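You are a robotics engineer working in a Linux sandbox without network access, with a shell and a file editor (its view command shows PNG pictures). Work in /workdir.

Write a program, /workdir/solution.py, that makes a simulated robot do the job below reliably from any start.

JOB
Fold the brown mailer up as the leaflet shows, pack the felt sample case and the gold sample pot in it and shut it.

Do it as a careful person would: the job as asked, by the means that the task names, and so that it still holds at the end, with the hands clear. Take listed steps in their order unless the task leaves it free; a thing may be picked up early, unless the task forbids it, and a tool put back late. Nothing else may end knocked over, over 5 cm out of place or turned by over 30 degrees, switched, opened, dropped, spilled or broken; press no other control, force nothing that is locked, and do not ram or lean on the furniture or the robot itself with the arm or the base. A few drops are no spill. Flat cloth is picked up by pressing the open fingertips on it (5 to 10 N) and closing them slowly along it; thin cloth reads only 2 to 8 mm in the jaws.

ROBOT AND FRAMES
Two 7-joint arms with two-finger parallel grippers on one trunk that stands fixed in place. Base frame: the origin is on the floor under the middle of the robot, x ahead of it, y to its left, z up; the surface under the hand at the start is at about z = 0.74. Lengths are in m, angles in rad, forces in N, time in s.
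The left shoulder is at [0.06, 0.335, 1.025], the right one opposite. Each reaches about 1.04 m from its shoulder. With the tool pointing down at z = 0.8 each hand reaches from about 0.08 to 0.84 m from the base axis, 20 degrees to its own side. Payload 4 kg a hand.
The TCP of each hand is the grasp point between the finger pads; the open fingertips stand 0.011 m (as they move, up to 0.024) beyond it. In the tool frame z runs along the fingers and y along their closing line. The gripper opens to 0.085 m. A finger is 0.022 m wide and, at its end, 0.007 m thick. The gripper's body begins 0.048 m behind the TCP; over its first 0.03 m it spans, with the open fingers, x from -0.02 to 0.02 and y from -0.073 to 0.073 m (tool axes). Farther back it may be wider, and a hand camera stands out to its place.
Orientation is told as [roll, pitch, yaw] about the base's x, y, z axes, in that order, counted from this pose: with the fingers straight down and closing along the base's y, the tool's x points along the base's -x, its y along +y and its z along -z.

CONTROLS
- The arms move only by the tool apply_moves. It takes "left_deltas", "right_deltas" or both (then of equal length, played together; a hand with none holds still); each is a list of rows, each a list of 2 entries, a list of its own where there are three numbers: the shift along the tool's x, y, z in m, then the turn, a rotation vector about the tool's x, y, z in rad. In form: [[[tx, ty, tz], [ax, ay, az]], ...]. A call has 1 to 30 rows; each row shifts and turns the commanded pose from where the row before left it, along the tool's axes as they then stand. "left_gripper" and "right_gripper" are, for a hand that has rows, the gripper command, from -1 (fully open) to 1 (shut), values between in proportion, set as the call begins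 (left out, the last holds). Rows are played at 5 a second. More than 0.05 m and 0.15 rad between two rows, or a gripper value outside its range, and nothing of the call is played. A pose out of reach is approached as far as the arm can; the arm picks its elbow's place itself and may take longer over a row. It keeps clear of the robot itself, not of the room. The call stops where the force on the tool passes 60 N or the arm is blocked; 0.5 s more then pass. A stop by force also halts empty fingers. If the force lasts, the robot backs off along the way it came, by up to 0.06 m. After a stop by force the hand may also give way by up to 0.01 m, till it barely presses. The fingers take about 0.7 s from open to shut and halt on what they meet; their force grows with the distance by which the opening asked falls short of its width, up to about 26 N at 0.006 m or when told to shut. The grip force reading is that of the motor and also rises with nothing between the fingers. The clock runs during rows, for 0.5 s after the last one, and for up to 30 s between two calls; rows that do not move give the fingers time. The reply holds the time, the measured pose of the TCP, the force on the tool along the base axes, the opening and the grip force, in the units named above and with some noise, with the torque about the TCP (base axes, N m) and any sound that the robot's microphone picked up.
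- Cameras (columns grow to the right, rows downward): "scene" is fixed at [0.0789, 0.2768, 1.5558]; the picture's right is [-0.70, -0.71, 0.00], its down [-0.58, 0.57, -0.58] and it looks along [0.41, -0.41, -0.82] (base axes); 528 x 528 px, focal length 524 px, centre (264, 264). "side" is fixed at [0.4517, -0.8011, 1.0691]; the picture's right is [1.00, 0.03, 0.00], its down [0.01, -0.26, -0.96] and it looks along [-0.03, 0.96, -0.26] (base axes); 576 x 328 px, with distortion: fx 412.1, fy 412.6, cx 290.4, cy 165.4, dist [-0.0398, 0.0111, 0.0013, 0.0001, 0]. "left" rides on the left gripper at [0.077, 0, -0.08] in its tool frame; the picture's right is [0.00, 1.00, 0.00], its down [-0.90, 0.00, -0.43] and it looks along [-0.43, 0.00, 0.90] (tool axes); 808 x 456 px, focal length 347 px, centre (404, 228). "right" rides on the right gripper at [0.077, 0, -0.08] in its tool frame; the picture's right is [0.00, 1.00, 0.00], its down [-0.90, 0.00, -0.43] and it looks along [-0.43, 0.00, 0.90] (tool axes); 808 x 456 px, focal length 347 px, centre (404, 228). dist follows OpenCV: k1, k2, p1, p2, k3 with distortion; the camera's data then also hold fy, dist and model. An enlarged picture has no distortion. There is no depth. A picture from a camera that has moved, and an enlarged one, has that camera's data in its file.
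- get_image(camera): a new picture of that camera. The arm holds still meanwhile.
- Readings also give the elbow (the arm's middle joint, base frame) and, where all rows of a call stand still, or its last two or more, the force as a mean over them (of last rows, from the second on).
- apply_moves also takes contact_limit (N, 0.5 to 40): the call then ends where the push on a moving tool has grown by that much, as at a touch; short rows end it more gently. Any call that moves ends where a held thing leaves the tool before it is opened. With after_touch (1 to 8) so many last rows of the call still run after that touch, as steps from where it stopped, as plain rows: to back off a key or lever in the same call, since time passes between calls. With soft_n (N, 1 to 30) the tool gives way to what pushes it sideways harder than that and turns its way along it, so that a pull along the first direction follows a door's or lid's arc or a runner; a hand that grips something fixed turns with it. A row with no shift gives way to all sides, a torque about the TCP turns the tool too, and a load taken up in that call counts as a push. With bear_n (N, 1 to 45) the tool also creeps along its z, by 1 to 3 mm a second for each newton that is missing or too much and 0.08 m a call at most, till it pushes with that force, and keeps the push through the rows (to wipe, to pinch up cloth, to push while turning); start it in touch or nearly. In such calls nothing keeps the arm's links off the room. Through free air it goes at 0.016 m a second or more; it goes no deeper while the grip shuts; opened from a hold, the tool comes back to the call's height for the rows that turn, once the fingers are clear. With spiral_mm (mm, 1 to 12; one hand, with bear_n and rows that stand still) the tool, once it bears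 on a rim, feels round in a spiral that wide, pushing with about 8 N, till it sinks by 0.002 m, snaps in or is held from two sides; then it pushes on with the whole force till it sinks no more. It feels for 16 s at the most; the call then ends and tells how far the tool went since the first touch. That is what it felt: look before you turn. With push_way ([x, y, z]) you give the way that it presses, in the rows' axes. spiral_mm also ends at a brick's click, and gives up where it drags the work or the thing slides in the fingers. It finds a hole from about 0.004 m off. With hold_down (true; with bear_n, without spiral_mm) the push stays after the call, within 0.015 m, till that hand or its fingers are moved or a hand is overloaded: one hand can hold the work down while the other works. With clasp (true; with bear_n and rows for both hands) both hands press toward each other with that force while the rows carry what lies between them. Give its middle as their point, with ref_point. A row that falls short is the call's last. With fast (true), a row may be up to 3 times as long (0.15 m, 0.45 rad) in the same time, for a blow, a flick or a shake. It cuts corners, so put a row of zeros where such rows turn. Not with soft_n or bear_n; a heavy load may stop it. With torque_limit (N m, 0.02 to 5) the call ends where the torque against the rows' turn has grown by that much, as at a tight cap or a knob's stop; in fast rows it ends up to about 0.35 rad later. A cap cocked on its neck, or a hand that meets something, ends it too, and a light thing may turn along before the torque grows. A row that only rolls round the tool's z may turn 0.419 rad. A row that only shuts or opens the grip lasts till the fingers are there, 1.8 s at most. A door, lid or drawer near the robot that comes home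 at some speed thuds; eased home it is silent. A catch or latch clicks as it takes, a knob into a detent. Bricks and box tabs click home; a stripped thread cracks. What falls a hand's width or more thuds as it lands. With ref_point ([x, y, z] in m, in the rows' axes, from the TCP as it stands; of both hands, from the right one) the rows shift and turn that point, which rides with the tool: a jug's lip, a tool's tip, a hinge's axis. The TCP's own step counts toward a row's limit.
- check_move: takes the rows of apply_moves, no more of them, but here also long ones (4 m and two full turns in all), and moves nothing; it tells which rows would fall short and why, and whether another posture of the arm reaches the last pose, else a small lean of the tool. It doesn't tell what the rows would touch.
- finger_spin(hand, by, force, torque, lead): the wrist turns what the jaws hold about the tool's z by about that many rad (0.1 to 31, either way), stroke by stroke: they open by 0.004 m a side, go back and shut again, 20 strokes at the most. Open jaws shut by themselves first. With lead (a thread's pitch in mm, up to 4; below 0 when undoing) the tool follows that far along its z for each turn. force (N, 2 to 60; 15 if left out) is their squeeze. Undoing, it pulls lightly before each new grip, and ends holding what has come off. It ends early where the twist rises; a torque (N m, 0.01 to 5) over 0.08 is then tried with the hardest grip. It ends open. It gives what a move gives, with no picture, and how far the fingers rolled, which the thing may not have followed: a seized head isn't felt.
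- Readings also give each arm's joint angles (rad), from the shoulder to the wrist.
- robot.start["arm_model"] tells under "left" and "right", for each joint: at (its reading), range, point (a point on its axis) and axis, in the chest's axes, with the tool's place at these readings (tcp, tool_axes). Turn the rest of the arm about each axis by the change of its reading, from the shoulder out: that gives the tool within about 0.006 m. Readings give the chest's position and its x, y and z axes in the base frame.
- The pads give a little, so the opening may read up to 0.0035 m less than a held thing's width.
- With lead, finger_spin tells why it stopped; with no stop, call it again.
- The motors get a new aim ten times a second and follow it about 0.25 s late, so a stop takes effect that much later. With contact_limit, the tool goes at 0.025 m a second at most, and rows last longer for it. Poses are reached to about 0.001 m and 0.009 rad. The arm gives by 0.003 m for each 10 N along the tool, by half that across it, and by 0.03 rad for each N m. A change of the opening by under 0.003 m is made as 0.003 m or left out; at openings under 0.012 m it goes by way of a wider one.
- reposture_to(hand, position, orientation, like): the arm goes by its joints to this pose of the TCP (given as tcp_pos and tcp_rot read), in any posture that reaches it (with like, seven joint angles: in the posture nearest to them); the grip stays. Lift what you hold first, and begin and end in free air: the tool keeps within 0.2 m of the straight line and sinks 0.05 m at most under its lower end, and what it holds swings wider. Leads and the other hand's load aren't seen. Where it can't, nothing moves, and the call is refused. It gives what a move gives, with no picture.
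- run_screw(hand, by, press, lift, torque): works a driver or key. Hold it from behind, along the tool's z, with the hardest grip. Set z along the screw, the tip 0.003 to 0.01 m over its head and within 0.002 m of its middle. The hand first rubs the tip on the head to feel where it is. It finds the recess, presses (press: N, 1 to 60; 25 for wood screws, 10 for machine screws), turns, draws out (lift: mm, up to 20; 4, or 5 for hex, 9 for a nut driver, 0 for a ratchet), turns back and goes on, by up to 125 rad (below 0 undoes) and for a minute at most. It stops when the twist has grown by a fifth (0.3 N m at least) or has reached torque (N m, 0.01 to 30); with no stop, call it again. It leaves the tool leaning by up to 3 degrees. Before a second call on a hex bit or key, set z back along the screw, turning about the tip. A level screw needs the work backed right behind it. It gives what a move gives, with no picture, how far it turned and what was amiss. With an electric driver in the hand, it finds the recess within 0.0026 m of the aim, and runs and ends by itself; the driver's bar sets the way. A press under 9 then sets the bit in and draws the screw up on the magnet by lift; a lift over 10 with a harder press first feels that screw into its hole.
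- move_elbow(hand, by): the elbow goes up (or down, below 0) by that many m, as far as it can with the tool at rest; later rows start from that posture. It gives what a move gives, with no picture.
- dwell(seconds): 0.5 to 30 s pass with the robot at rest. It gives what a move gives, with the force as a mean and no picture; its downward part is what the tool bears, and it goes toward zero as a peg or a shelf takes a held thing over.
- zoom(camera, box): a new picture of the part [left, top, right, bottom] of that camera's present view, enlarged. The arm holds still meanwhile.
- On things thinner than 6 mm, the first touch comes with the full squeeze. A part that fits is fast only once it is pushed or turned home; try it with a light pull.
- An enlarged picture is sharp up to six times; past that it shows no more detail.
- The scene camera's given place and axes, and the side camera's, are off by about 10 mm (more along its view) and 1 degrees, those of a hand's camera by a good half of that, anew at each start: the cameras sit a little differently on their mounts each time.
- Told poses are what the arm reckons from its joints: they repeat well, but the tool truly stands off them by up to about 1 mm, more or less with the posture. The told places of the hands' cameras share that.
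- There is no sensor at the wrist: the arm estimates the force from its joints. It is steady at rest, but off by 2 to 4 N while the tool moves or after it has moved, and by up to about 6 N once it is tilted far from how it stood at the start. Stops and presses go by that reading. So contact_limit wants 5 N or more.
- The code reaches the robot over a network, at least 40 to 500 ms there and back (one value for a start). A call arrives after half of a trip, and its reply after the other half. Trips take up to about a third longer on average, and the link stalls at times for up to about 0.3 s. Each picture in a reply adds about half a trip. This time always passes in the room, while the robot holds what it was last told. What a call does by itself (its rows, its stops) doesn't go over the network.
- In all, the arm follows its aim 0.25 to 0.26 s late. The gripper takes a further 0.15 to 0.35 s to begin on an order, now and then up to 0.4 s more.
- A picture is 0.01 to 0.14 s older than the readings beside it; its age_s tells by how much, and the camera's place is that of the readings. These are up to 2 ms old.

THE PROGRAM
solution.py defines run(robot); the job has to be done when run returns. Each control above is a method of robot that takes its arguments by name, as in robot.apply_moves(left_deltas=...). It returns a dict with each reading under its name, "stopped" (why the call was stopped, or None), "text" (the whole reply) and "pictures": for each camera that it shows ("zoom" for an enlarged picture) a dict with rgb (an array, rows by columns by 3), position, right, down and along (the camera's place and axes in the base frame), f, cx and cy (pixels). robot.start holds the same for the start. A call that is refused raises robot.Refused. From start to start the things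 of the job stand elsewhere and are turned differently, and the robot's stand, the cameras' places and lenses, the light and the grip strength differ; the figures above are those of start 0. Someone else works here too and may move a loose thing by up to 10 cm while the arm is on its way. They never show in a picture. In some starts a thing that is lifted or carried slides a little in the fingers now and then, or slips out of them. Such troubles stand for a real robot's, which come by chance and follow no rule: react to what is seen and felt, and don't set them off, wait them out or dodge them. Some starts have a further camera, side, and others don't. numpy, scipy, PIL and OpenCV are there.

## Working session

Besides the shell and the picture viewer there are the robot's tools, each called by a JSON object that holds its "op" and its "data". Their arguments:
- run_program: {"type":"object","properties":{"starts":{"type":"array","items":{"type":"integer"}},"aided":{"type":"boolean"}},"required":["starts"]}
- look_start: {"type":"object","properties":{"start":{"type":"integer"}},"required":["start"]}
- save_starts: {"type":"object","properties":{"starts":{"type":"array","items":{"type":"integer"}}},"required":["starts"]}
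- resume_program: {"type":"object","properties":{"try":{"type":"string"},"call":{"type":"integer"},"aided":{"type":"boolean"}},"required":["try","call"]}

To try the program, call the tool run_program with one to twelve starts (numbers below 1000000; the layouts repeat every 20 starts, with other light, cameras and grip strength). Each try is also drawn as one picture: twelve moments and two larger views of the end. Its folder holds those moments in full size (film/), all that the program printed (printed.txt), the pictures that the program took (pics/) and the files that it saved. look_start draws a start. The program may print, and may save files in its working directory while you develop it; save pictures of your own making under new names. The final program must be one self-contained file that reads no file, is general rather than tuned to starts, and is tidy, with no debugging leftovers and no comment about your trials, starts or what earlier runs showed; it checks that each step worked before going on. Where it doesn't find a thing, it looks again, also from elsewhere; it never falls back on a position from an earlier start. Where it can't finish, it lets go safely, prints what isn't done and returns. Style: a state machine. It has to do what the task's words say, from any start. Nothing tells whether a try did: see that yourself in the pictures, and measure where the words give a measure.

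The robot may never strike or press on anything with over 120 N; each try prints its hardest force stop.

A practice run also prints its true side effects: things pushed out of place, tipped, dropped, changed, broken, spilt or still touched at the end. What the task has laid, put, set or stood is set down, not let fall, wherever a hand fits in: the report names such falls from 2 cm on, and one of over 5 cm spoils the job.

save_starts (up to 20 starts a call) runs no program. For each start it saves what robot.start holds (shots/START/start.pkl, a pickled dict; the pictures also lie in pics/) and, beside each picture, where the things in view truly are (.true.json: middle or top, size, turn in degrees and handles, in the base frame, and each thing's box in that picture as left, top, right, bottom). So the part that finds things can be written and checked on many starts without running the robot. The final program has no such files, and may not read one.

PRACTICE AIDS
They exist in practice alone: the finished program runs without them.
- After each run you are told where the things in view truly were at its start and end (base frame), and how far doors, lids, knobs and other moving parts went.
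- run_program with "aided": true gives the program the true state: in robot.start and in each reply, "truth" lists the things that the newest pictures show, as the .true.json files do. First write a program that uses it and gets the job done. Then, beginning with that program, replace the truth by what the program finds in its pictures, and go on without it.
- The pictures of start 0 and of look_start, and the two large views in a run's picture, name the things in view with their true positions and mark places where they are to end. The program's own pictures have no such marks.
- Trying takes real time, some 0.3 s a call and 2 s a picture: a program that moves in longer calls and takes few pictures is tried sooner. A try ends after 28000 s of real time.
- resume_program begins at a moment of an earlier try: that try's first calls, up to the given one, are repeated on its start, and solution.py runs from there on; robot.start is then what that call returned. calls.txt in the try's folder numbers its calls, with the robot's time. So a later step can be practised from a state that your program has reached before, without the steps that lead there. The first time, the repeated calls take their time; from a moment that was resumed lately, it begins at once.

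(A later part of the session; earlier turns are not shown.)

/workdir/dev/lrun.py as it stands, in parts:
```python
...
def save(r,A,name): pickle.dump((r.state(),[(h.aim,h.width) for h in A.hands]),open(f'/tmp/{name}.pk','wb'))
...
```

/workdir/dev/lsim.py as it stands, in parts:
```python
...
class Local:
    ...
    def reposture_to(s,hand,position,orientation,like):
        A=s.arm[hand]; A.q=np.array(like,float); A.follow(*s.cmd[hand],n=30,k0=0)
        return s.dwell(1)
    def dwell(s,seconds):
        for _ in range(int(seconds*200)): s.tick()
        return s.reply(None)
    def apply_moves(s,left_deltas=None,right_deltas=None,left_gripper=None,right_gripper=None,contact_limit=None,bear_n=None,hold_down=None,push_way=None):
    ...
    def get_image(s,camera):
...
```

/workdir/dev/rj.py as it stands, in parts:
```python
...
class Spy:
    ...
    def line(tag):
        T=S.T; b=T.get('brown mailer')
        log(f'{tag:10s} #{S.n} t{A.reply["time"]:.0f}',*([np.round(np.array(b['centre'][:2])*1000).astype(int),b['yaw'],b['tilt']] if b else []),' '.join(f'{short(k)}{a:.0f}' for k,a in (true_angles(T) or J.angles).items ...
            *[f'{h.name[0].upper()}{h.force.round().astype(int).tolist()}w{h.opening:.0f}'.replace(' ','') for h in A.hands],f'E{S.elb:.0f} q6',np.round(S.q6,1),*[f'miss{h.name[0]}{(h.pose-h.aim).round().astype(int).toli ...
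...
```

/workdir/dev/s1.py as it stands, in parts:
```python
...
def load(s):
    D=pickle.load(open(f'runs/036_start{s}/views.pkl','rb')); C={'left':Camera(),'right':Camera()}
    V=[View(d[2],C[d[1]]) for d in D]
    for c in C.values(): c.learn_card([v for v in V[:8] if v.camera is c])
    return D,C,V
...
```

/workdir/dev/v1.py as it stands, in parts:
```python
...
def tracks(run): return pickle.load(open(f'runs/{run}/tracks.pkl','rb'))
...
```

View /workdir/runs/051_start402/sheet.jpg

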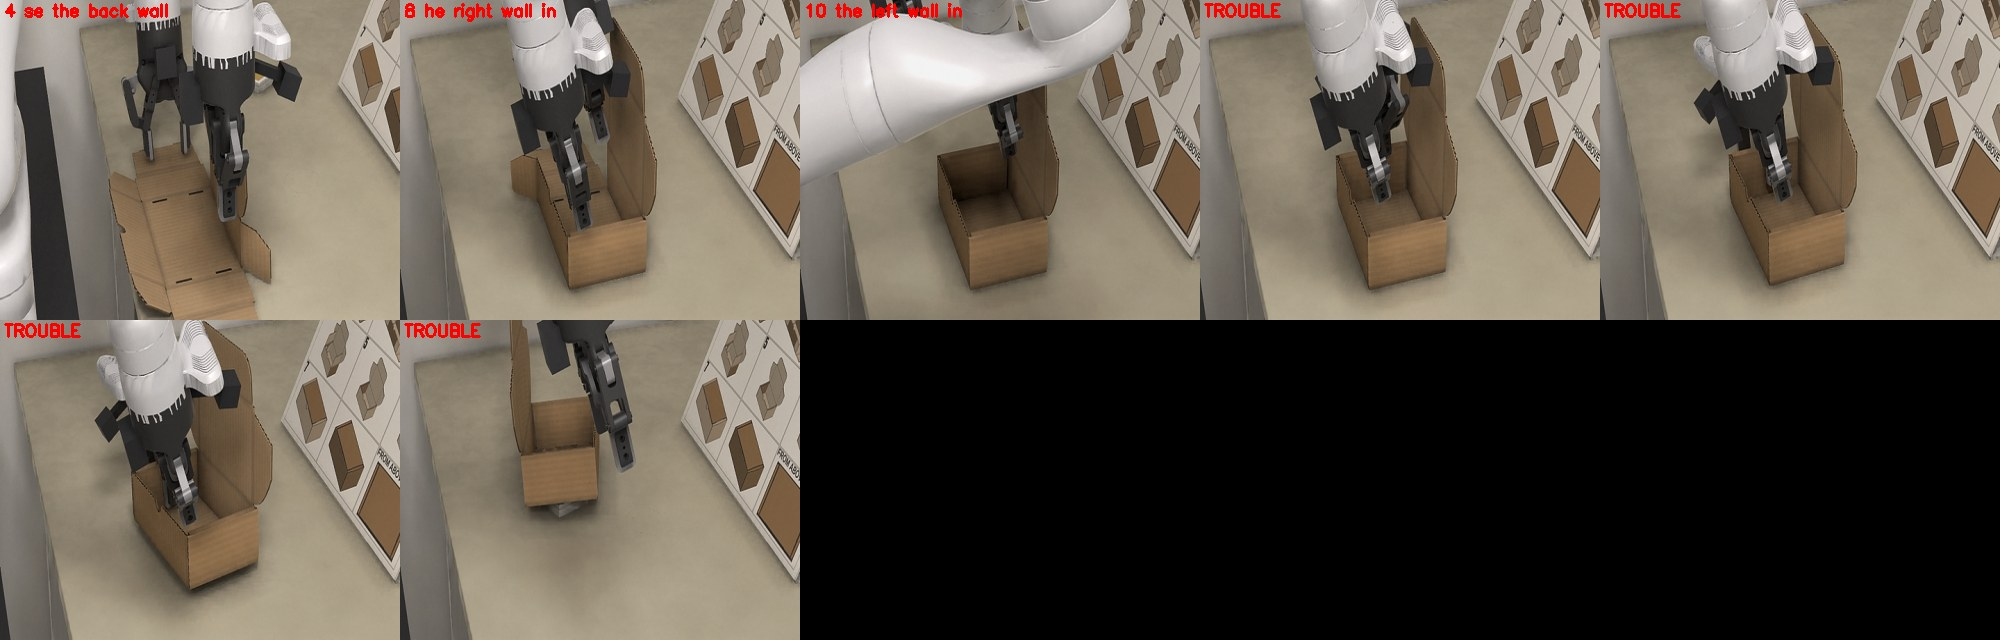

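{"op": "resume_program", "data": {"try": "051_start403", "call": 283, "aided": true}}

```text
start 403: the program ran to its end; ended at 501 s after 52 calls; force stops 0; side effects: none; picture: runs/052_start403/film.png
truly, at the start (base frame, m): brown mailer middle [0.463, 0.006, 0.741], turned -63.0 degrees; felt sample case middle [0.538, 0.293, 0.748], turned -128.0 degrees; brown mailer inside top [0.466, 0.008, 0.743], turned -63.0 degrees; gold sample pot middle [0.429, -0.277, 0.748], turned 36.0 degrees; brown mailer left back ear middle [0.487, 0.147, 0.741], turned to 0.0 degrees (shut 90.0, open 0.0); brown mailer left lid wing middle [0.57, 0.176, 0.741], turned to 0.0 degrees (shut 90.0, open 0.0); brown mailer left inner wall middle [0.379, 0.175, 0.741], turned to 0.0 degrees (shut 90.0, open 0.0); brown mailer left wall top middle [0.393, 0.146, 0.741], turned to 0.0 degrees (shut 90.0, open 0.0); brown mailer left outer wall middle [0.408, 0.117, 0.741], turned to -0.0 degrees (shut 90.0, open 0.0); brown mailer right front ear middle [0.438, -0.134, 0.741], turned to -0.0 degrees (shut 90.0, open 0.0); brown mailer back wall middle [0.54, 0.045, 0.741], turned to -0.0 degrees (shut 90.0, open 0.0); brown mailer lid middle [0.615, 0.083, 0.741], turned to -0.0 degrees (shut 90.0, open 0.0); brown mailer right outer wall middle [0.518, -0.104, 0.741], turned to -0.0 degrees (shut 90.0, open 0.0); brown mailer left front ear middle [0.336, 0.071, 0.741], turned to -0.0 degrees (shut 90.0, open 0.0); brown mailer right wall top middle [0.532, -0.133, 0.741], turned to 0.0 degrees (shut 90.0, open 0.0); brown mailer right inner wall middle [0.547, -0.162, 0.741], turned to 0.0 degrees (shut 90.0, open 0.0)
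truly, at the end (base frame, m): brown mailer middle [0.453, -0.046, 0.741], turned -88.0 degrees; felt sample case middle [0.538, 0.293, 0.748], turned -128.0 degrees; brown mailer inside top [0.457, -0.046, 0.743], turned -88.0 degrees; gold sample pot middle [0.395, -0.32, 0.748], turned 36.0 degrees; brown mailer left front ear middle [0.417, 0.043, 0.771], turned to 89.5 degrees (shut 90.0, open 0.0); brown mailer left wall top middle [0.45, 0.044, 0.801], turned to 74.3 degrees (shut 90.0, open 0.0); brown mailer left inner wall middle [0.45, 0.041, 0.773], turned to 104.8 degrees (shut 90.0, open 0.0); brown mailer left outer wall middle [0.45, 0.048, 0.771], turned to 89.7 degrees (shut 90.0, open 0.0); brown mailer left lid wing middle [0.513, 0.06, 0.856], turned to -0.9 degrees (shut 90.0, open 0.0); brown mailer left back ear middle [0.483, 0.046, 0.771], turned to 89.5 degrees (shut 90.0, open 0.0); brown mailer lid middle [0.516, -0.043, 0.855], turned to -1.2 degrees (shut 90.0, open 0.0); brown mailer front wall middle [0.395, -0.048, 0.771], turned to 87.5 degrees (shut 90.0, open 0.0); brown mailer tuck flap middle [0.519, -0.043, 0.936], turned to 4.0 degrees (shut 90.0, open 0.0); brown mailer back wall middle [0.511, -0.044, 0.771], turned to 87.4 degrees (shut 90.0, open 0.0); brown mailer right wall top middle [0.456, -0.136, 0.801], turned to 82.6 degrees (shut 90.0, open 0.0); brown mailer right lid wing middle [0.519, -0.147, 0.856], turned to 1.0 degrees (shut 90.0, open 0.0)
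truly, parts that move: brown mailer left back ear turns from 90 (shut) to 0 (open) degrees: 0 at the start, -61.5 to 126.3 on the way, 89.5 at the end; brown mailer left lid wing turns from 90 (shut) to 0 (open) degrees: 0 at the start, -0.9 to 1.5 on the way, -0.9 at the end; brown mailer left inner wall turns from 90 (shut) to 0 (open) degrees: 0 at the start, -15.2 to 109.2 on the way, 104.8 at the end; brown mailer left wall top turns from 90 (shut) to 0 (open) degrees: 0 at the start, -0.8 to 98 on the way, 74.3 at the end; brown mailer left outer wall turns from 90 (shut) to 0 (open) degrees: -0 at the start, -1.5 to 90.4 on the way, 89.7 at the end; brown mailer right front ear turns from 90 (shut) to 0 (open) degrees: -0 at the start, -76.5 to 137.2 on the way, 89.5 at the end; brown mailer back wall turns from 90 (shut) to 0 (open) degrees: -0 at the start, -0 to 159.6 on the way, 87.4 at the end; brown mailer lid turns from 90 (shut) to 0 (open) degrees: -0 at the start, -1.3 to 6.9 on the way, -1.2 at the end
```

```bash
cd /workdir; grep -E "^   c|roll|shut|touch|#.*move_e|see" runs/052_start403/log.txt | sed -E 's/ [lr](fe|be|out|top|in)[0-9-]+//g; s/ (back|front)[0-9]+//g' | cut -c1-150 | tail -42
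```

```text
    see #285 True 1 [-0.3 -0.6  0.2] n195 e1.2 b0.000 d0.1 1.1s
   c 309 3 [-0.4 -0.8 -0.5  0.1 -0.3  0.1] [ 0.02  0.41 -0.22  1.99 -0.34  0.7   0.01]
   c 310 3 [-0.2  0.1 -1.   0.1  0.1  0.1] [-0.02  0.48 -0.25  2.03 -0.38  0.61  0.09]
   c 311 3 [ 0.2 -0.2 -0.8 -0.1 -0.3  0.2] [-0.08  0.55 -0.3   2.08 -0.44  0.5   0.18]
   c 312 2 [-0.4 -0.3 -0.9 -0.   0.  -0.2] [-0.1   0.6  -0.33  2.1  -0.45  0.44  0.21]
  # 313 move_e l E 322 [ 0.1  0.6 -0.1  2.1 -0.7  0.5  0.4]
  roll     #313 t473 [451 -53] -89.0 0 L[2,-1,0]w48 R[2,0,32]w0 E358 q6 [0.4 0.7]
   c 314 3 [-0.8  0.1 -0.6 -0.   0.   0. ] [ 0.06  0.58 -0.16  2.09 -0.73  0.5   0.44]
   c 315 1 [-0.  -0.4 -1.  -0.  -0.2 -0.1] [ 0.06  0.58 -0.18  2.09 -0.74  0.49  0.44]
   c 316 3 [-0.1  0.4 -0.7  0.2 -0.1  0.1] [ 0.06  0.57 -0.26  2.11 -0.82  0.42  0.46]
   c 317 1 [-0.6 -0.2 -0.6  0.1 -0.1 -0. ] [ 0.08  0.57 -0.26  2.12 -0.87  0.4   0.49]
   c 318 4 [ 0.   0.1 -0.6 -0.1 -0.1  0.2] [-0.1   0.69 -0.65  2.19 -1.09  0.02  0.72]
  # 319 move_e l E 268 [ 0.3  0.6 -0.1  2.2 -1.6  0.4  1.1]
  roll     #319 t481 [451 -53] -89.0 0 L[1,0,1]w48 R[2,0,32]w0 E364 q6 [0.  0.7]
   c 320 3 [-0.7 -0.3 -0.1 -0.  -0.2  0.3] [ 0.36  0.61 -0.08  2.22 -1.81  0.36  1.31]
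   c 321 2 [-0.3 -0.3  0.4  0.2 -0.1  0.1] [ 0.55  0.57 -0.08  2.18 -1.93  0.08  1.28]
   c 322 2 [-0.1 -0.2  0.1 -0.1 -0.1  0.4] [ 0.86  0.6   0.04  2.12 -2.02 -0.19  1.22]
  roll     #322 t484 [451 -53] -89.0 0 L[3,-1,2]w36 R[2,1,33]w0 E251 q6 [-0.2  0.7]
   c 323 2 [-0.2 -0.4 -0.4  0.3 -0.2  0.2] [ 1.    0.67  0.11  2.07 -2.05 -0.3   1.16]
   c 324 1 [-0.4 -3.9 -0.2  0.  -0.1  0.8] [ 0.99  0.66  0.1   2.08 -2.05 -0.3   1.17]
   c 325 1 [-0.7 -6.1  0.4 -0.1 -0.   1.1] [ 0.98  0.64  0.1   2.09 -2.05 -0.3   1.18]
   c 326 3 [-0.8 -4.   1.1 -0.3 -0.2  0.7] [ 0.98  0.64  0.09  2.09 -2.05 -0.3   1.18]
  shut     #326 t490 [451 -52] -89.0 0 L[1,-5,2]w10 R[2,3,30]w0 E125 q6 [-0.3  0.7] missl[-1,-4,1,0,0,1]
  = shut   top70.9 in109.2 tabx86.9 z2.8 f87.3 b87.2 tilt0 edge(-30.8,0.2) F[2, 3, 30] w9.5 clicks0
   c 327 4 [ 0.5  0.1  1.2  0.2 -0.2  0.2] [ 0.97  0.64  0.1   2.09 -2.05 -0.31  1.18]
   c 328 1 [ 0.5  0.1  1.2  0.2 -0.2  0.2] [ 0.97  0.64  0.1   2.09 -2.05 -0.31  1.18]
   c 329 6 [ 0.4  0.3  1.2  0.2 -0.2  0.2] [ 0.97  0.64  0.1   2.1  -2.05 -0.31  1.18]
   c 330 1 [ 0.5  0.1  1.2  0.2 -0.2  0.2] [ 0.97  0.64  0.09  2.09 -2.05 -0.31  1.18]
   c 331 5 [ 0.5  0.2  1.2  0.2 -0.2  0.2] [ 0.97  0.64  0.1   2.09 -2.05 -0.31  1.18]
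  touch    #331 t496 [453 -47] -88.0 0 tuck4 L[4,-1,5]w9 R[-2,-1,1]w0 E126 q6 [-0.3  0.3]
  = touch  top71.3 in108.9 tabx87.0 z2.8 f87.4 b87.3 tilt0 edge(80.5,58.9) F[-2, -1, 1] w9.2 clicks0
   c 332 3 [ 0.5  0.3  1.2  0.2 -0.2  0.2] [ 0.97  0.64  0.1   2.09 -2.05 -0.31  1.18]
```

```bash
cd /workdir; ls runs/051_start403/pics | grep left.png | tr '\n' ' '; echo; grep -E "^ *28[3-6]|^ *37[89]|^ *38[0-5]" runs/051_start403/calls.txt | cut -c1-150; cat runs/051_start403/pics/$(ls runs/051_start403/pics | grep left.json | tail -1) | cut -c1-600
```

```text
000_left.png 001_left.png 005_left.png 016_left.png 022_left.png 048_left.png 061_left.png 072_left.png 080_left.png 084_left.png 090_left.png 100_left.png 102_left.png 128_left.png 141_left.png 152_left.png 165_left.png 172_left.png 178_left.png 189_left.png 198_left.png 211_left.png 213_left.png 295_left.png 301_left.png 323_left.png 325_left.png 425_left.png 430_left.png 497_left.png 502_left.png 568_left.png 574_left.png 
283 429.0 s get_image
284 429.8 s get_image
285 429.9 s get_image
286 432.7 s apply_moves
378 574.3 s apply_moves
379 574.4 s get_image
380 574.5 s get_image
381 576.9 s apply_moves
382 579.0 s apply_moves
383 580.2 s apply_moves
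384 580.2 s get_image
385 580.4 s get_image
{"position": [0.424, 0.1364, 1.0094], "right": [0.021, -0.972, 0.2344], "down": [-0.9921, 0.0088, 0.1254], "along": [-0.1239, -0.2352, -0.9641], "f": 347.3, "cx": 404.0, "cy": 228.0, "age_s": 0.078}
```

```bash
cd /workdir; python - <<'P'
from PIL import Image
import cv2,numpy as np
ims=[]
for n in ('000','301','325','425','430'):
    im=np.array(Image.open(f'runs/051_start403/pics/{n}_left.png').convert('RGB'))[:,154:654].copy()
    cv2.line(im,(250,0),(250,455),(255,0,0),1); cv2.putText(im,n,(4,16),0,.6,(255,0,0),2); ims.append(cv2.resize(im,(375,342)))
Image.fromarray(np.hstack(ims)).save('/tmp/a.jpg',quality=90)
P
```

```text
(no output)
```

View /tmp/a.jpg

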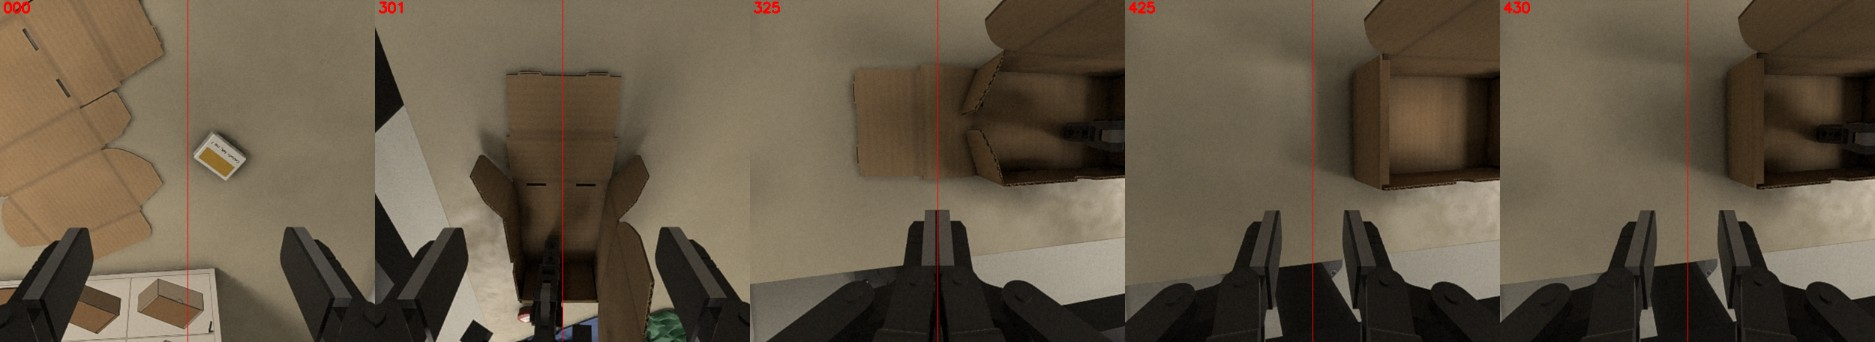

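```bash
cd /workdir; python - <<'P'
import pickle,numpy as np
np.set_printoptions(precision=1,suppress=True)
for r in ('051_start403','051_start416','051_start414'):
    T=pickle.load(open(f'runs/{r}/tracks.pkl','rb'))
    print(r,{k:v['mount'] for k,v in T[-1]['cal'].items()})
    for t in T:
        if 230<t['n']<400: print(' ',t['n'],t['before'][0],t['true'][0])
P
grep -n "" runs/052_start403/log.txt | sed -n 1,30p | grep -v "   c " | cut -c1-200; sed -n '/^326 /p;/^324 /p' runs/051_start403/calls.txt | cut -c1-400; ls runs/051_start403
```

```text
051_start403 {'left': array([-3.1, -5.5, -1.1, -0.4,  0.9, -0.8]), 'right': array([-4.5,  0.5, -2.9, -0.4, -0.2, -0.5])}
  258 [446.7 -53.6 -88.9] [450.  -52.3 -88.9]
  263 [448.7 -51.9 -88.1] [450.2 -52.2 -88.9]
  283 [449.8 -52.3 -88.5] [450.4 -52.8 -89. ]
  285 [450.3 -52.8 -88.7] [450.4 -52.8 -89. ]
  380 [450.3 -53.5 -88.8] [451.3 -56.7 -87.9]
  385 [450.6 -56.4 -87.7] [451.4 -56.6 -87.8]
051_start416 {'left': array([ 5. , -1.4,  1.8,  0.2,  0.5,  0. ]), 'right': array([-7.2, -0.1,  6.8,  0.1,  0.4,  0.3])}
  254 [444.2 -54.2 -89.3] [446.  -54.1 -89.3]
  260 [446.2 -53.4 -88.9] [445.8 -54.  -89.2]
  280 [446.2 -54.1 -89. ] [446.4 -54.5 -89.2]
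  282 [446.6 -54.1 -88.9] [446.4 -54.5 -89.2]
  345 [446.7 -54.2 -88.9] [446.3 -54.7 -88.6]
  360 [446.8 -54.  -88.5] [446.3 -54.7 -88.6]
  377 [446.1 -53.9 -88.3] [446.3 -54.7 -88.6]
  388 [446.8 -53.9 -88.5] [446.3 -54.7 -88.6]
051_start414 {'left': array([ 0.8,  1.8, -6.7, -0.9,  0.6, -0.2]), 'right': array([-4.3,  3. ,  6.5,  0.1,  0.3,  0. ])}
  257 [451.1 -54.8 -89.8] [452.  -54.3 -90. ]
  262 [453.3 -54.6 -90. ] [452.2 -54.6 -90.1]
  283 [452.9 -55.2 -90.1] [452.7 -55.  -89.9]
  285 [453.1 -55.3 -90. ] [452.7 -55.  -89.9]
  352 [453.1 -55.3 -90. ] [452. -56. -90.]
  375 [453.1 -56.6 -90.1] [452. -56. -90.]
  392 [452.7 -56.5 -90.2] [452.3 -56.  -90.3]
1:    see #285 True 1 [-0.3 -0.6  0.2] n195 e1.2 b0.000 d0.1 1.1s
2:  lifted   #291 t441 [450 -54] -89.0 0 front88 back89 rfe90 rbe90 rout90 rtop91 rin88 lfe72 lbe66 lin61 L[-2,12,16]w86 R[-1,-3,34]w0 E278 q6 [0.4 0.7] missl[0,6,7,0,0,-2]
3:  pinched  #296 t446 [451 -54] -89.0 0 front88 back89 rfe90 rbe90 rout90 rtop91 rin88 lfe72 lbe66 lout7 ltop13 lin69 L[1,-4,0]w3 R[-1,-3,35]w0 E316 q6 [0.4 0.7]
4:  raised   #299 t451 [451 -53] -89.0 1 front87 back87 rfe90 rbe90 rout90 rtop82 rin97 lfe89 lout88 lin-15 L[3,1,-7]w3 R[0,0,32]w0 E286 q6 [0.3 0.7]
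5:  eased    #300 t452 [451 -53] -89.0 0 front87 back87 rfe89 rbe89 rout89 rtop82 rin97 lfe89 lout88 lin-15 L[4,-2,-2]w3 R[0,0,31]w0 E285 q6 [0.3 0.7]
6:  regrip   #303 t457 [451 -53] -89.0 0 front87 back87 rfe90 rbe90 rout90 rtop82 rin97 lfe89 lbe89 lout89 lin-4 L[-1,0,0]w3 R[1,0,29]w0 E276 q6 [0.3 0.7]
7:  bent     #305 t461 [451 -53] -89.0 0 front87 back87 rfe90 rbe90 rout90 rtop82 rin97 lfe73 lbe72 lout18 ltop73 lin10 L[-1,2,4]w4 R[2,1,32]w0 E138 q6 [0.6 0.7]
8:  opened   #306 t463 [451 -53] -89.0 0 front87 back87 rfe90 rbe90 rout90 rtop82 rin97 lfe73 lbe73 lout18 ltop57 lin17 L[2,0,2]w24 R[2,0,32]w0 E135 q6 [0.6 0.7]
9:  pushed   #307 t465 [451 -53] -89.0 0 front85 back85 rfe89 rbe89 rout90 rtop82 rin97 lfe85 lout60 ltop42 lin10 L[2,2,0]w24 R[2,1,32]w0 E180 q6 [0.6 0.7]
10:  left     #308 t467 [451 -53] -89.0 0 front86 back86 rfe89 rbe89 rout90 rtop82 rin97 lfe81 ltop36 lin6 L[2,-3,0]w24 R[2,0,32]w0 E208 q6 [0.8 0.7]
12:  outside  #309 t468 [451 -53] -89.0 0 front86 back86 rfe89 rbe89 rout90 rtop82 rin97 lfe81 lbe80 ltop36 lin6 L[2,-2,-1]w48 R[1,0,33]w0 E332 q6 [0.7 0.7]
16:  # 313 move_e l E 322 [ 0.1  0.6 -0.1  2.1 -0.7  0.5  0.4]
17:  roll     #313 t473 [451 -53] -89.0 0 front87 back86 rfe89 rbe89 rout90 rtop82 rin97 lfe81 lout37 ltop36 lin6 L[2,-1,0]w48 R[2,0,32]w0 E358 q6 [0.4 0.7]
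23:  # 319 move_e l E 268 [ 0.3  0.6 -0.1  2.2 -1.6  0.4  1.1]
24:  roll     #319 t481 [451 -53] -89.0 0 front87 back87 rfe90 rbe90 rout90 rtop82 rin97 lfe88 lbe88 lout81 ltop59 lin22 L[1,0,1]w48 R[2,0,32]w0 E364 q6 [0.  0.7]
28:  roll     #322 t484 [451 -53] -89.0 0 front87 back87 rfe90 rbe90 rout90 rtop82 rin97 lfe89 lbe89 lout88 ltop98 lin42 L[3,-1,2]w36 R[2,1,33]w0 E251 q6 [-0.2  0.7]
324 486.9 s apply_moves
326 489.9 s apply_moves
calls.txt
film
film.png
log.txt
pics
printed.txt
sheet.jpg
solution.py
state0.pkl
state1.pkl
state10.pkl
state2.pkl
state3.pkl
state4.pkl
state5.pkl
state6.pkl
state7.pkl
state8.pkl
state9.pkl
tracks.pkl
```

```bash
cd /workdir; ls runs/052_start403/film runs/052_start403/pics; python - <<'P'
from PIL import Image
im=Image.open('runs/052_start403/film.png'); print(im.size)
P
```

```text
runs/052_start403/film:
00_0s.png
01_31s.png
02_54s.png
03_80s.png
04_108s.png
05_134s.png
06_181s.png
07_224s.png
08_279s.png
09_346s.png
10_428s.png
11_501s.png

runs/052_start403/pics:
325_right.json
325_right.png
326_left.json
326_left.png
327_right.json
327_right.png
(1280, 1000)
```

```bash
cd /workdir; cat > solution.py <<'P'
import numpy as np
from PIL import Image
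def run(robot):
    q=robot.dwell(seconds=0.5)
    for k in ('left_tcp_pos','left_tcp_rot','left_gripper_width','right_tcp_pos','right_tcp_rot','left_joint angles'): print(k,q[k])
    q=robot.get_image(camera='left'); a=q['pictures']['left']['rgb']
    for t in q.get('truth',[]):
        if any(w in t['name'] for w in ('left outer','left inner','left wall')) or t['name']=='brown mailer': print(t['name'],t['centre'],t.get('pivot'))
    b=robot.get_image(camera='right')['pictures']['right']['rgb']
    Image.fromarray(np.clip(np.hstack([a,b])*1.6,0,255).astype('uint8')).save('two.jpg',quality=90)
P
```

```text
(no output)
```

{"op": "resume_program", "data": {"try": "052_start403", "call": 329, "aided": true}}

```text
start 403: the program ran to its end; ended at 495 s after 3 calls; force stops 0; side effects: assay box left side is still touched; assay box left inner is still touched; picture: runs/053_start403/film.png
truly, at the start (base frame, m): brown mailer middle [0.463, 0.006, 0.741], turned -63.0 degrees; felt sample case middle [0.538, 0.293, 0.748], turned -128.0 degrees; brown mailer inside top [0.466, 0.008, 0.743], turned -63.0 degrees; gold sample pot middle [0.429, -0.277, 0.748], turned 36.0 degrees; brown mailer left back ear middle [0.487, 0.147, 0.741], turned to 0.0 degrees (shut 90.0, open 0.0); brown mailer left lid wing middle [0.57, 0.176, 0.741], turned to 0.0 degrees (shut 90.0, open 0.0); brown mailer left inner wall middle [0.379, 0.175, 0.741], turned to 0.0 degrees (shut 90.0, open 0.0); brown mailer left wall top middle [0.393, 0.146, 0.741], turned to 0.0 degrees (shut 90.0, open 0.0); brown mailer left outer wall middle [0.408, 0.117, 0.741], turned to -0.0 degrees (shut 90.0, open 0.0); brown mailer right front ear middle [0.438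, -0.134, 0.741], turned to -0.0 degrees (shut 90.0, open 0.0); brown mailer back wall middle [0.54, 0.045, 0.741], turned to -0.0 degrees (shut 90.0, open 0.0); brown mailer lid middle [0.615, 0.083, 0.741], turned to -0.0 degrees (shut 90.0, open 0.0); brown mailer right outer wall middle [0.518, -0.104, 0.741], turned to -0.0 degrees (shut 90.0, open 0.0); brown mailer left front ear middle [0.336, 0.071, 0.741], turned to -0.0 degrees (shut 90.0, open 0.0); brown mailer right wall top middle [0.532, -0.133, 0.741], turned to 0.0 degrees (shut 90.0, open 0.0); brown mailer right inner wall middle [0.547, -0.162, 0.741], turned to 0.0 degrees (shut 90.0, open 0.0)
truly, at the end (base frame, m): brown mailer middle [0.453, -0.047, 0.741], turned -88.0 degrees; felt sample case middle [0.538, 0.293, 0.748], turned -128.0 degrees; brown mailer inside top [0.457, -0.047, 0.743], turned -88.0 degrees; gold sample pot middle [0.395, -0.32, 0.748], turned 36.0 degrees; brown mailer left front ear middle [0.417, 0.042, 0.771], turned to 89.5 degrees (shut 90.0, open 0.0); brown mailer left wall top middle [0.45, 0.043, 0.802], turned to 71.3 degrees (shut 90.0, open 0.0); brown mailer left inner wall middle [0.45, 0.04, 0.774], turned to 108.9 degrees (shut 90.0, open 0.0); brown mailer left outer wall middle [0.45, 0.046, 0.771], turned to 89.9 degrees (shut 90.0, open 0.0); brown mailer lid middle [0.516, -0.045, 0.855], turned to -1.2 degrees (shut 90.0, open 0.0); brown mailer left back ear middle [0.483, 0.044, 0.771], turned to 89.5 degrees (shut 90.0, open 0.0); brown mailer left lid wing middle [0.513, 0.059, 0.856], turned to -0.9 degrees (shut 90.0, open 0.0); brown mailer back wall middle [0.511, -0.045, 0.771], turned to 87.3 degrees (shut 90.0, open 0.0); brown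 mailer front wall middle [0.396, -0.049, 0.771], turned to 87.4 degrees (shut 90.0, open 0.0); brown mailer tuck flap middle [0.52, -0.045, 0.936], turned to 4.0 degrees (shut 90.0, open 0.0); brown mailer right wall top middle [0.457, -0.137, 0.801], turned to 82.6 degrees (shut 90.0, open 0.0); brown mailer right inner wall middle [0.457, -0.133, 0.772], turned to 96.7 degrees (shut 90.0, open 0.0)
truly, parts that move: brown mailer left back ear turns from 90 (shut) to 0 (open) degrees: 0 at the start, 0 to 90 on the way, 89.5 at the end; brown mailer left lid wing turns from 90 (shut) to 0 (open) degrees: 0 at the start, -0.9 to 1.4 on the way, -0.9 at the end; brown mailer left inner wall turns from 90 (shut) to 0 (open) degrees: 0 at the start, -15.2 to 109.2 on the way, 108.9 at the end; brown mailer left wall top turns from 90 (shut) to 0 (open) degrees: 0 at the start, -0.8 to 98 on the way, 71.3 at the end; brown mailer left outer wall turns from 90 (shut) to 0 (open) degrees: -0 at the start, -0.1 to 90.4 on the way, 89.9 at the end; brown mailer right front ear turns from 90 (shut) to 0 (open) degrees: -0 at the start, -0 to 89.5 on the way, 89.5 at the end; brown mailer back wall turns from 90 (shut) to 0 (open) degrees: -0 at the start, -0 to 88.8 on the way, 87.3 at the end; brown mailer lid turns from 90 (shut) to 0 (open) degrees: -0 at the start, -1.3 to 0.5 on the way, -1.2 at the end
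left_tcp_pos [0.4198, 0.0362, 0.7925]
left_tcp_rot [0.005, 0.423, -3.115]
left_gripper_width 0.0092
right_tcp_pos [0.4709, -0.0023, 0.839]
right_tcp_rot [0.861, -0.21, -0.078]
left_joint angles [0.97, 0.637, 0.096, 2.096, -2.049, -0.309, 1.18]
brown mailer [0.453, -0.047, 0.741] None
brown mailer left wall top [0.45, 0.043, 0.802] [0.45, 0.046, 0.8]
brown mailer left inner wall [0.45, 0.04, 0.774] [0.45, 0.04, 0.803]
brown mailer left outer wall [0.45, 0.046, 0.771] [0.45, 0.046, 0.741]
```

View /workdir/runs/053_start403/two.jpg

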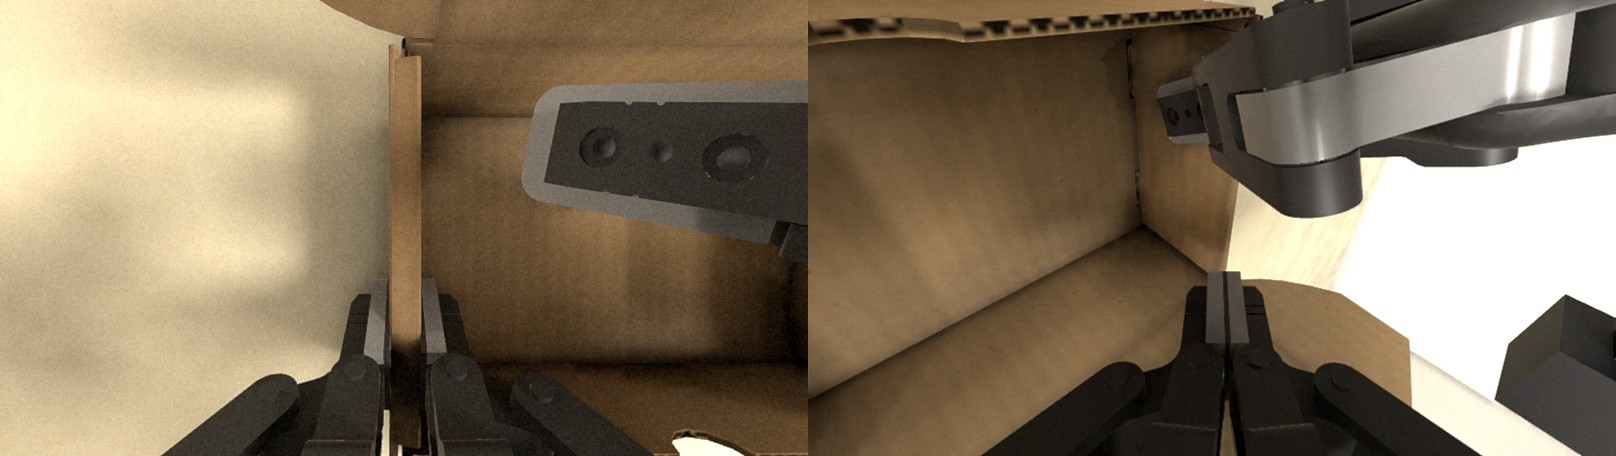

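```bash
cd /workdir; cat > solution.py <<'P'
import numpy as np, cv2
def run(robot):
    z=[[0,0,0],[0,0,0]]
    robot.apply_moves(right_deltas=[[[0,0,-.03],[0,0,0]]]*4)
    robot.apply_moves(left_deltas=[z]*3,left_gripper=0.2)
    q=robot.apply_moves(left_deltas=[[[0,0,-.03],[0,0,0]]]*3)
    P,R=q['left_tcp_pos'],q['left_tcp_rot']
    def pic():
        q=robot.get_image(camera='left'); p=q['pictures']['left']
        print(q['left_tcp_pos'],q['left_tcp_rot'],q['left_joint angles'],q['chest position'],[t['centre'] for t in q['truth'] if t['name']=='brown mailer'])
        return cv2.cvtColor(p['rgb'],cv2.COLOR_RGB2GRAY).astype('float32')
    a=pic()
    for like in ([0,.4,-.2,2,0,.6,0],[1.1,.3,.7,2.2,-.3,.6,-.5]):
        robot.reposture_to(hand='left',position=P,orientation=R,like=like); b=pic()
        print(cv2.phaseCorrelate(a[20:260,330:650],b[20:260,330:650],cv2.createHanningWindow((320,240),cv2.CV_32F)))
P
```

```text
(no output)
```

{"op": "resume_program", "data": {"try": "052_start403", "call": 329, "aided": true}}

```text
start 403: the program crashed; ended at 499 s after 4 calls; force stops 0; side effects: none; picture: runs/054_start403/film.png
truly, at the start (base frame, m): brown mailer middle [0.463, 0.006, 0.741], turned -63.0 degrees; felt sample case middle [0.538, 0.293, 0.748], turned -128.0 degrees; brown mailer inside top [0.466, 0.008, 0.743], turned -63.0 degrees; gold sample pot middle [0.429, -0.277, 0.748], turned 36.0 degrees; brown mailer left back ear middle [0.487, 0.147, 0.741], turned to 0.0 degrees (shut 90.0, open 0.0); brown mailer left lid wing middle [0.57, 0.176, 0.741], turned to 0.0 degrees (shut 90.0, open 0.0); brown mailer left inner wall middle [0.379, 0.175, 0.741], turned to 0.0 degrees (shut 90.0, open 0.0);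 brown mailer left wall top middle [0.393, 0.146, 0.741], turned to 0.0 degrees (shut 90.0, open 0.0); brown mailer left outer wall middle [0.408, 0.117, 0.741], turned to -0.0 degrees (shut 90.0, open 0.0); brown mailer right front ear middle [0.438, -0.134, 0.741], turned to -0.0 degrees (shut 90.0, open 0.0); brown mailer back wall middle [0.54, 0.045, 0.741], turned to -0.0 degrees (shut 90.0, open 0.0); brown mailer lid middle [0.615, 0.083, 0.741], turned to -0.0 degrees (shut 90.0, open 0.0); brown mailer right outer wall middle [0.518, -0.104, 0.741], turned to -0.0 degrees (shut 90.0, open 0.0); brown mailer left front ear middle [0.336, 0.071, 0.741], turned to -0.0 degrees (shut 90.0, open 0.0); brown mailer right wall top middle [0.532, -0.133, 0.741], turned to 0.0 degrees (shut 90.0, open 0.0); brown mailer right inner wall middle [0.547, -0.162, 0.741], turned to 0.0 degrees (shut 90.0, open 0.0)
truly, at the end (base frame, m): brown mailer middle [0.453, -0.046, 0.741], turned -88.0 degrees; felt sample case middle [0.538, 0.293, 0.748], turned -128.0 degrees; brown mailer inside top [0.457, -0.046, 0.743], turned -88.0 degrees; gold sample pot middle [0.395, -0.32, 0.748], turned 36.0 degrees; brown mailer tuck flap middle [0.52, -0.044, 0.936], turned to 4.0 degrees (shut 90.0, open 0.0); brown mailer left wall top middle [0.45, 0.044, 0.801], turned to 74.1 degrees (shut 90.0, open 0.0); brown mailer lid middle [0.516, -0.044, 0.855], turned to -1.2 degrees (shut 90.0, open 0.0); brown mailer left front ear middle [0.417, 0.042, 0.771], turned to 89.5 degrees (shut 90.0, open 0.0); brown mailer right lid wing middle [0.52, -0.148, 0.856], turned to 1.0 degrees (shut 90.0, open 0.0); brown mailer left inner wall middle [0.45, 0.04, 0.773], turned to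 104.9 degrees (shut 90.0, open 0.0); brown mailer left outer wall middle [0.45, 0.047, 0.771], turned to 89.7 degrees (shut 90.0, open 0.0); brown mailer right wall top middle [0.457, -0.137, 0.801], turned to 82.6 degrees (shut 90.0, open 0.0); brown mailer left lid wing middle [0.513, 0.06, 0.856], turned to -0.9 degrees (shut 90.0, open 0.0); brown mailer front wall middle [0.395, -0.049, 0.771], turned to 87.4 degrees (shut 90.0, open 0.0); brown mailer left back ear middle [0.483, 0.045, 0.771], turned to 89.5 degrees (shut 90.0, open 0.0); brown mailer right inner wall middle [0.457, -0.133, 0.772], turned to 96.7 degrees (shut 90.0, open 0.0)
truly, parts that move: brown mailer left back ear turns from 90 (shut) to 0 (open) degrees: 0 at the start, 0 to 89.5 on the way, 89.5 at the end; brown mailer left lid wing turns from 90 (shut) to 0 (open) degrees: 0 at the start, -0.9 to 0 on the way, -0.9 at the end; brown mailer left inner wall turns from 90 (shut) to 0 (open) degrees: 0 at the start, 0 to 108.9 on the way, 104.9 at the end; brown mailer left wall top turns from 90 (shut) to 0 (open) degrees: 0 at the start, 0 to 74.1 on the way, 74.1 at the end; brown mailer left outer wall turns from 90 (shut) to 0 (open) degrees: -0 at the start, -0 to 89.9 on the way, 89.7 at the end; brown mailer right front ear turns from 90 (shut) to 0 (open) degrees: -0 at the start, -0 to -0 on the way, -0 at the end; brown mailer back wall turns from 90 (shut) to 0 (open) degrees: -0 at the start, -0 to 87.3 on the way, 87.3 at the end; brown mailer lid turns from 90 (shut) to 0 (open) degrees: -0 at the start, -1.2 to -0 on the way, -1.2 at the end
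Traceback (most recent call last):
  File "solution.py", line 12, in run
    a=pic()
  File "solution.py", line 10, in pic
    print(q['left_tcp_pos'],q['left_tcp_rot'],q['left_joint angles'],q['chest position'],[t['centre'] for t in q['truth'] if t['name']=='brown mailer'])
          ~^^^^^^^^^^^^^^^^
KeyError: 'left_tcp_pos'
```

```bash
cd /workdir; sed -i "s/q=robot.get_image(camera='left'); p=q\['pictures'\]\['left'\]/q=robot.dwell(seconds=0.5); p=robot.get_image(camera='left')['pictures']['left']/; s/,q\['chest position'\],\[t.*/)/" solution.py; sed -n 8,12p solution.py
```

```text
    def pic():
        q=robot.dwell(seconds=0.5); p=robot.get_image(camera='left')['pictures']['left']
        print(q['left_tcp_pos'],q['left_tcp_rot'],q['left_joint angles'])
        return cv2.cvtColor(p['rgb'],cv2.COLOR_RGB2GRAY).astype('float32')
    a=pic()
```

{"op": "resume_program", "data": {"try": "052_start403", "call": 329}}

```text
start 403: the program ran to its end; ended at 514 s after 11 calls; force stops 0; side effects: none; picture: runs/055_start403/film.png
truly, at the start (base frame, m): brown mailer middle [0.463, 0.006, 0.741], turned -63.0 degrees; felt sample case middle [0.538, 0.293, 0.748], turned -128.0 degrees; brown mailer inside top [0.466, 0.008, 0.743], turned -63.0 degrees; gold sample pot middle [0.429, -0.277, 0.748], turned 36.0 degrees; brown mailer left back ear middle [0.487, 0.147, 0.741], turned to 0.0 degrees (shut 90.0, open 0.0); brown mailer left lid wing middle [0.57, 0.176, 0.741], turned to 0.0 degrees (shut 90.0, open 0.0); brown mailer left inner wall middle [0.379, 0.175, 0.741], turned to 0.0 degrees (shut 90.0, open 0.0); brown mailer left wall top middle [0.393, 0.146, 0.741], turned to 0.0 degrees (shut 90.0, open 0.0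); brown mailer left outer wall middle [0.408, 0.117, 0.741], turned to -0.0 degrees (shut 90.0, open 0.0); brown mailer right front ear middle [0.438, -0.134, 0.741], turned to -0.0 degrees (shut 90.0, open 0.0); brown mailer back wall middle [0.54, 0.045, 0.741], turned to -0.0 degrees (shut 90.0, open 0.0); brown mailer lid middle [0.615, 0.083, 0.741], turned to -0.0 degrees (shut 90.0, open 0.0); brown mailer right outer wall middle [0.518, -0.104, 0.741], turned to -0.0 degrees (shut 90.0, open 0.0); brown mailer left front ear middle [0.336, 0.071, 0.741], turned to -0.0 degrees (shut 90.0, open 0.0); brown mailer right wall top middle [0.532, -0.133, 0.741], turned to 0.0 degrees (shut 90.0, open 0.0); brown mailer right inner wall middle [0.547, -0.162, 0.741], turned to 0.0 degrees (shut 90.0, open 0.0)
truly, at the end (base frame, m): brown mailer middle [0.453, -0.046, 0.741], turned -88.0 degrees; felt sample case middle [0.538, 0.293, 0.748], turned -128.0 degrees; brown mailer inside top [0.457, -0.046, 0.743], turned -88.0 degrees; gold sample pot middle [0.395, -0.32, 0.748], turned 36.0 degrees; brown mailer tuck flap middle [0.52, -0.044, 0.936], turned to 4.0 degrees (shut 90.0, open 0.0); brown mailer left wall top middle [0.45, 0.044, 0.801], turned to 74.1 degrees (shut 90.0, open 0.0); brown mailer lid middle [0.516, -0.044, 0.855], turned to -1.2 degrees (shut 90.0, open 0.0); brown mailer left front ear middle [0.417, 0.042, 0.771], turned to 89.5 degrees (shut 90.0, open 0.0); brown mailer right lid wing middle [0.52, -0.148, 0.856], turned to 1.0 degrees (shut 90.0, open 0.0); brown mailer left inner wall middle [0.45, 0.04, 0.773], turned to 104.9 degrees (shut 90.0, open 0.0); brown mailer left outer wall middle [0.45, 0.047, 0.771], turned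 to 89.7 degrees (shut 90.0, open 0.0); brown mailer right wall top middle [0.457, -0.137, 0.801], turned to 82.6 degrees (shut 90.0, open 0.0); brown mailer left lid wing middle [0.513, 0.06, 0.856], turned to -0.9 degrees (shut 90.0, open 0.0); brown mailer front wall middle [0.395, -0.049, 0.771], turned to 87.4 degrees (shut 90.0, open 0.0); brown mailer left back ear middle [0.483, 0.045, 0.771], turned to 89.5 degrees (shut 90.0, open 0.0); brown mailer right inner wall middle [0.457, -0.133, 0.772], turned to 96.7 degrees (shut 90.0, open 0.0)
truly, parts that move: brown mailer left back ear turns from 90 (shut) to 0 (open) degrees: 0 at the start, 0 to 89.5 on the way, 89.5 at the end; brown mailer left lid wing turns from 90 (shut) to 0 (open) degrees: 0 at the start, -0.9 to 0 on the way, -0.9 at the end; brown mailer left inner wall turns from 90 (shut) to 0 (open) degrees: 0 at the start, 0 to 108.9 on the way, 104.9 at the end; brown mailer left wall top turns from 90 (shut) to 0 (open) degrees: 0 at the start, 0 to 74.1 on the way, 74.1 at the end; brown mailer left outer wall turns from 90 (shut) to 0 (open) degrees: -0 at the start, -0 to 89.9 on the way, 89.7 at the end; brown mailer right front ear turns from 90 (shut) to 0 (open) degrees: -0 at the start, -0 to -0 on the way, -0 at the end; brown mailer back wall turns from 90 (shut) to 0 (open) degrees: -0 at the start, -0 to 87.3 on the way, 87.3 at the end; brown mailer lid turns from 90 (shut) to 0 (open) degrees: -0 at the start, -1.2 to -0 on the way, -1.2 at the end
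[0.3826, 0.0346, 0.8725] [0.004, 0.421, -3.119] [0.876, 0.426, -0.141, 2.091, -2.293, -0.562, 1.403]
[0.3824, 0.0346, 0.8729] [0.007, 0.419, -3.119] [1.264, 0.426, 0.37, 2.107, 0.468, 0.426, -1.372]
((-12.836881334932514, 0.09835646473973725), 0.3837252978483836)
[0.3826, 0.0343, 0.873] [0.005, 0.422, -3.115] [1.557, 0.499, 0.778, 2.114, -0.04, 0.386, -0.881]
((-12.047918384294775, 3.774973663169675), 0.25575069348017376)
```

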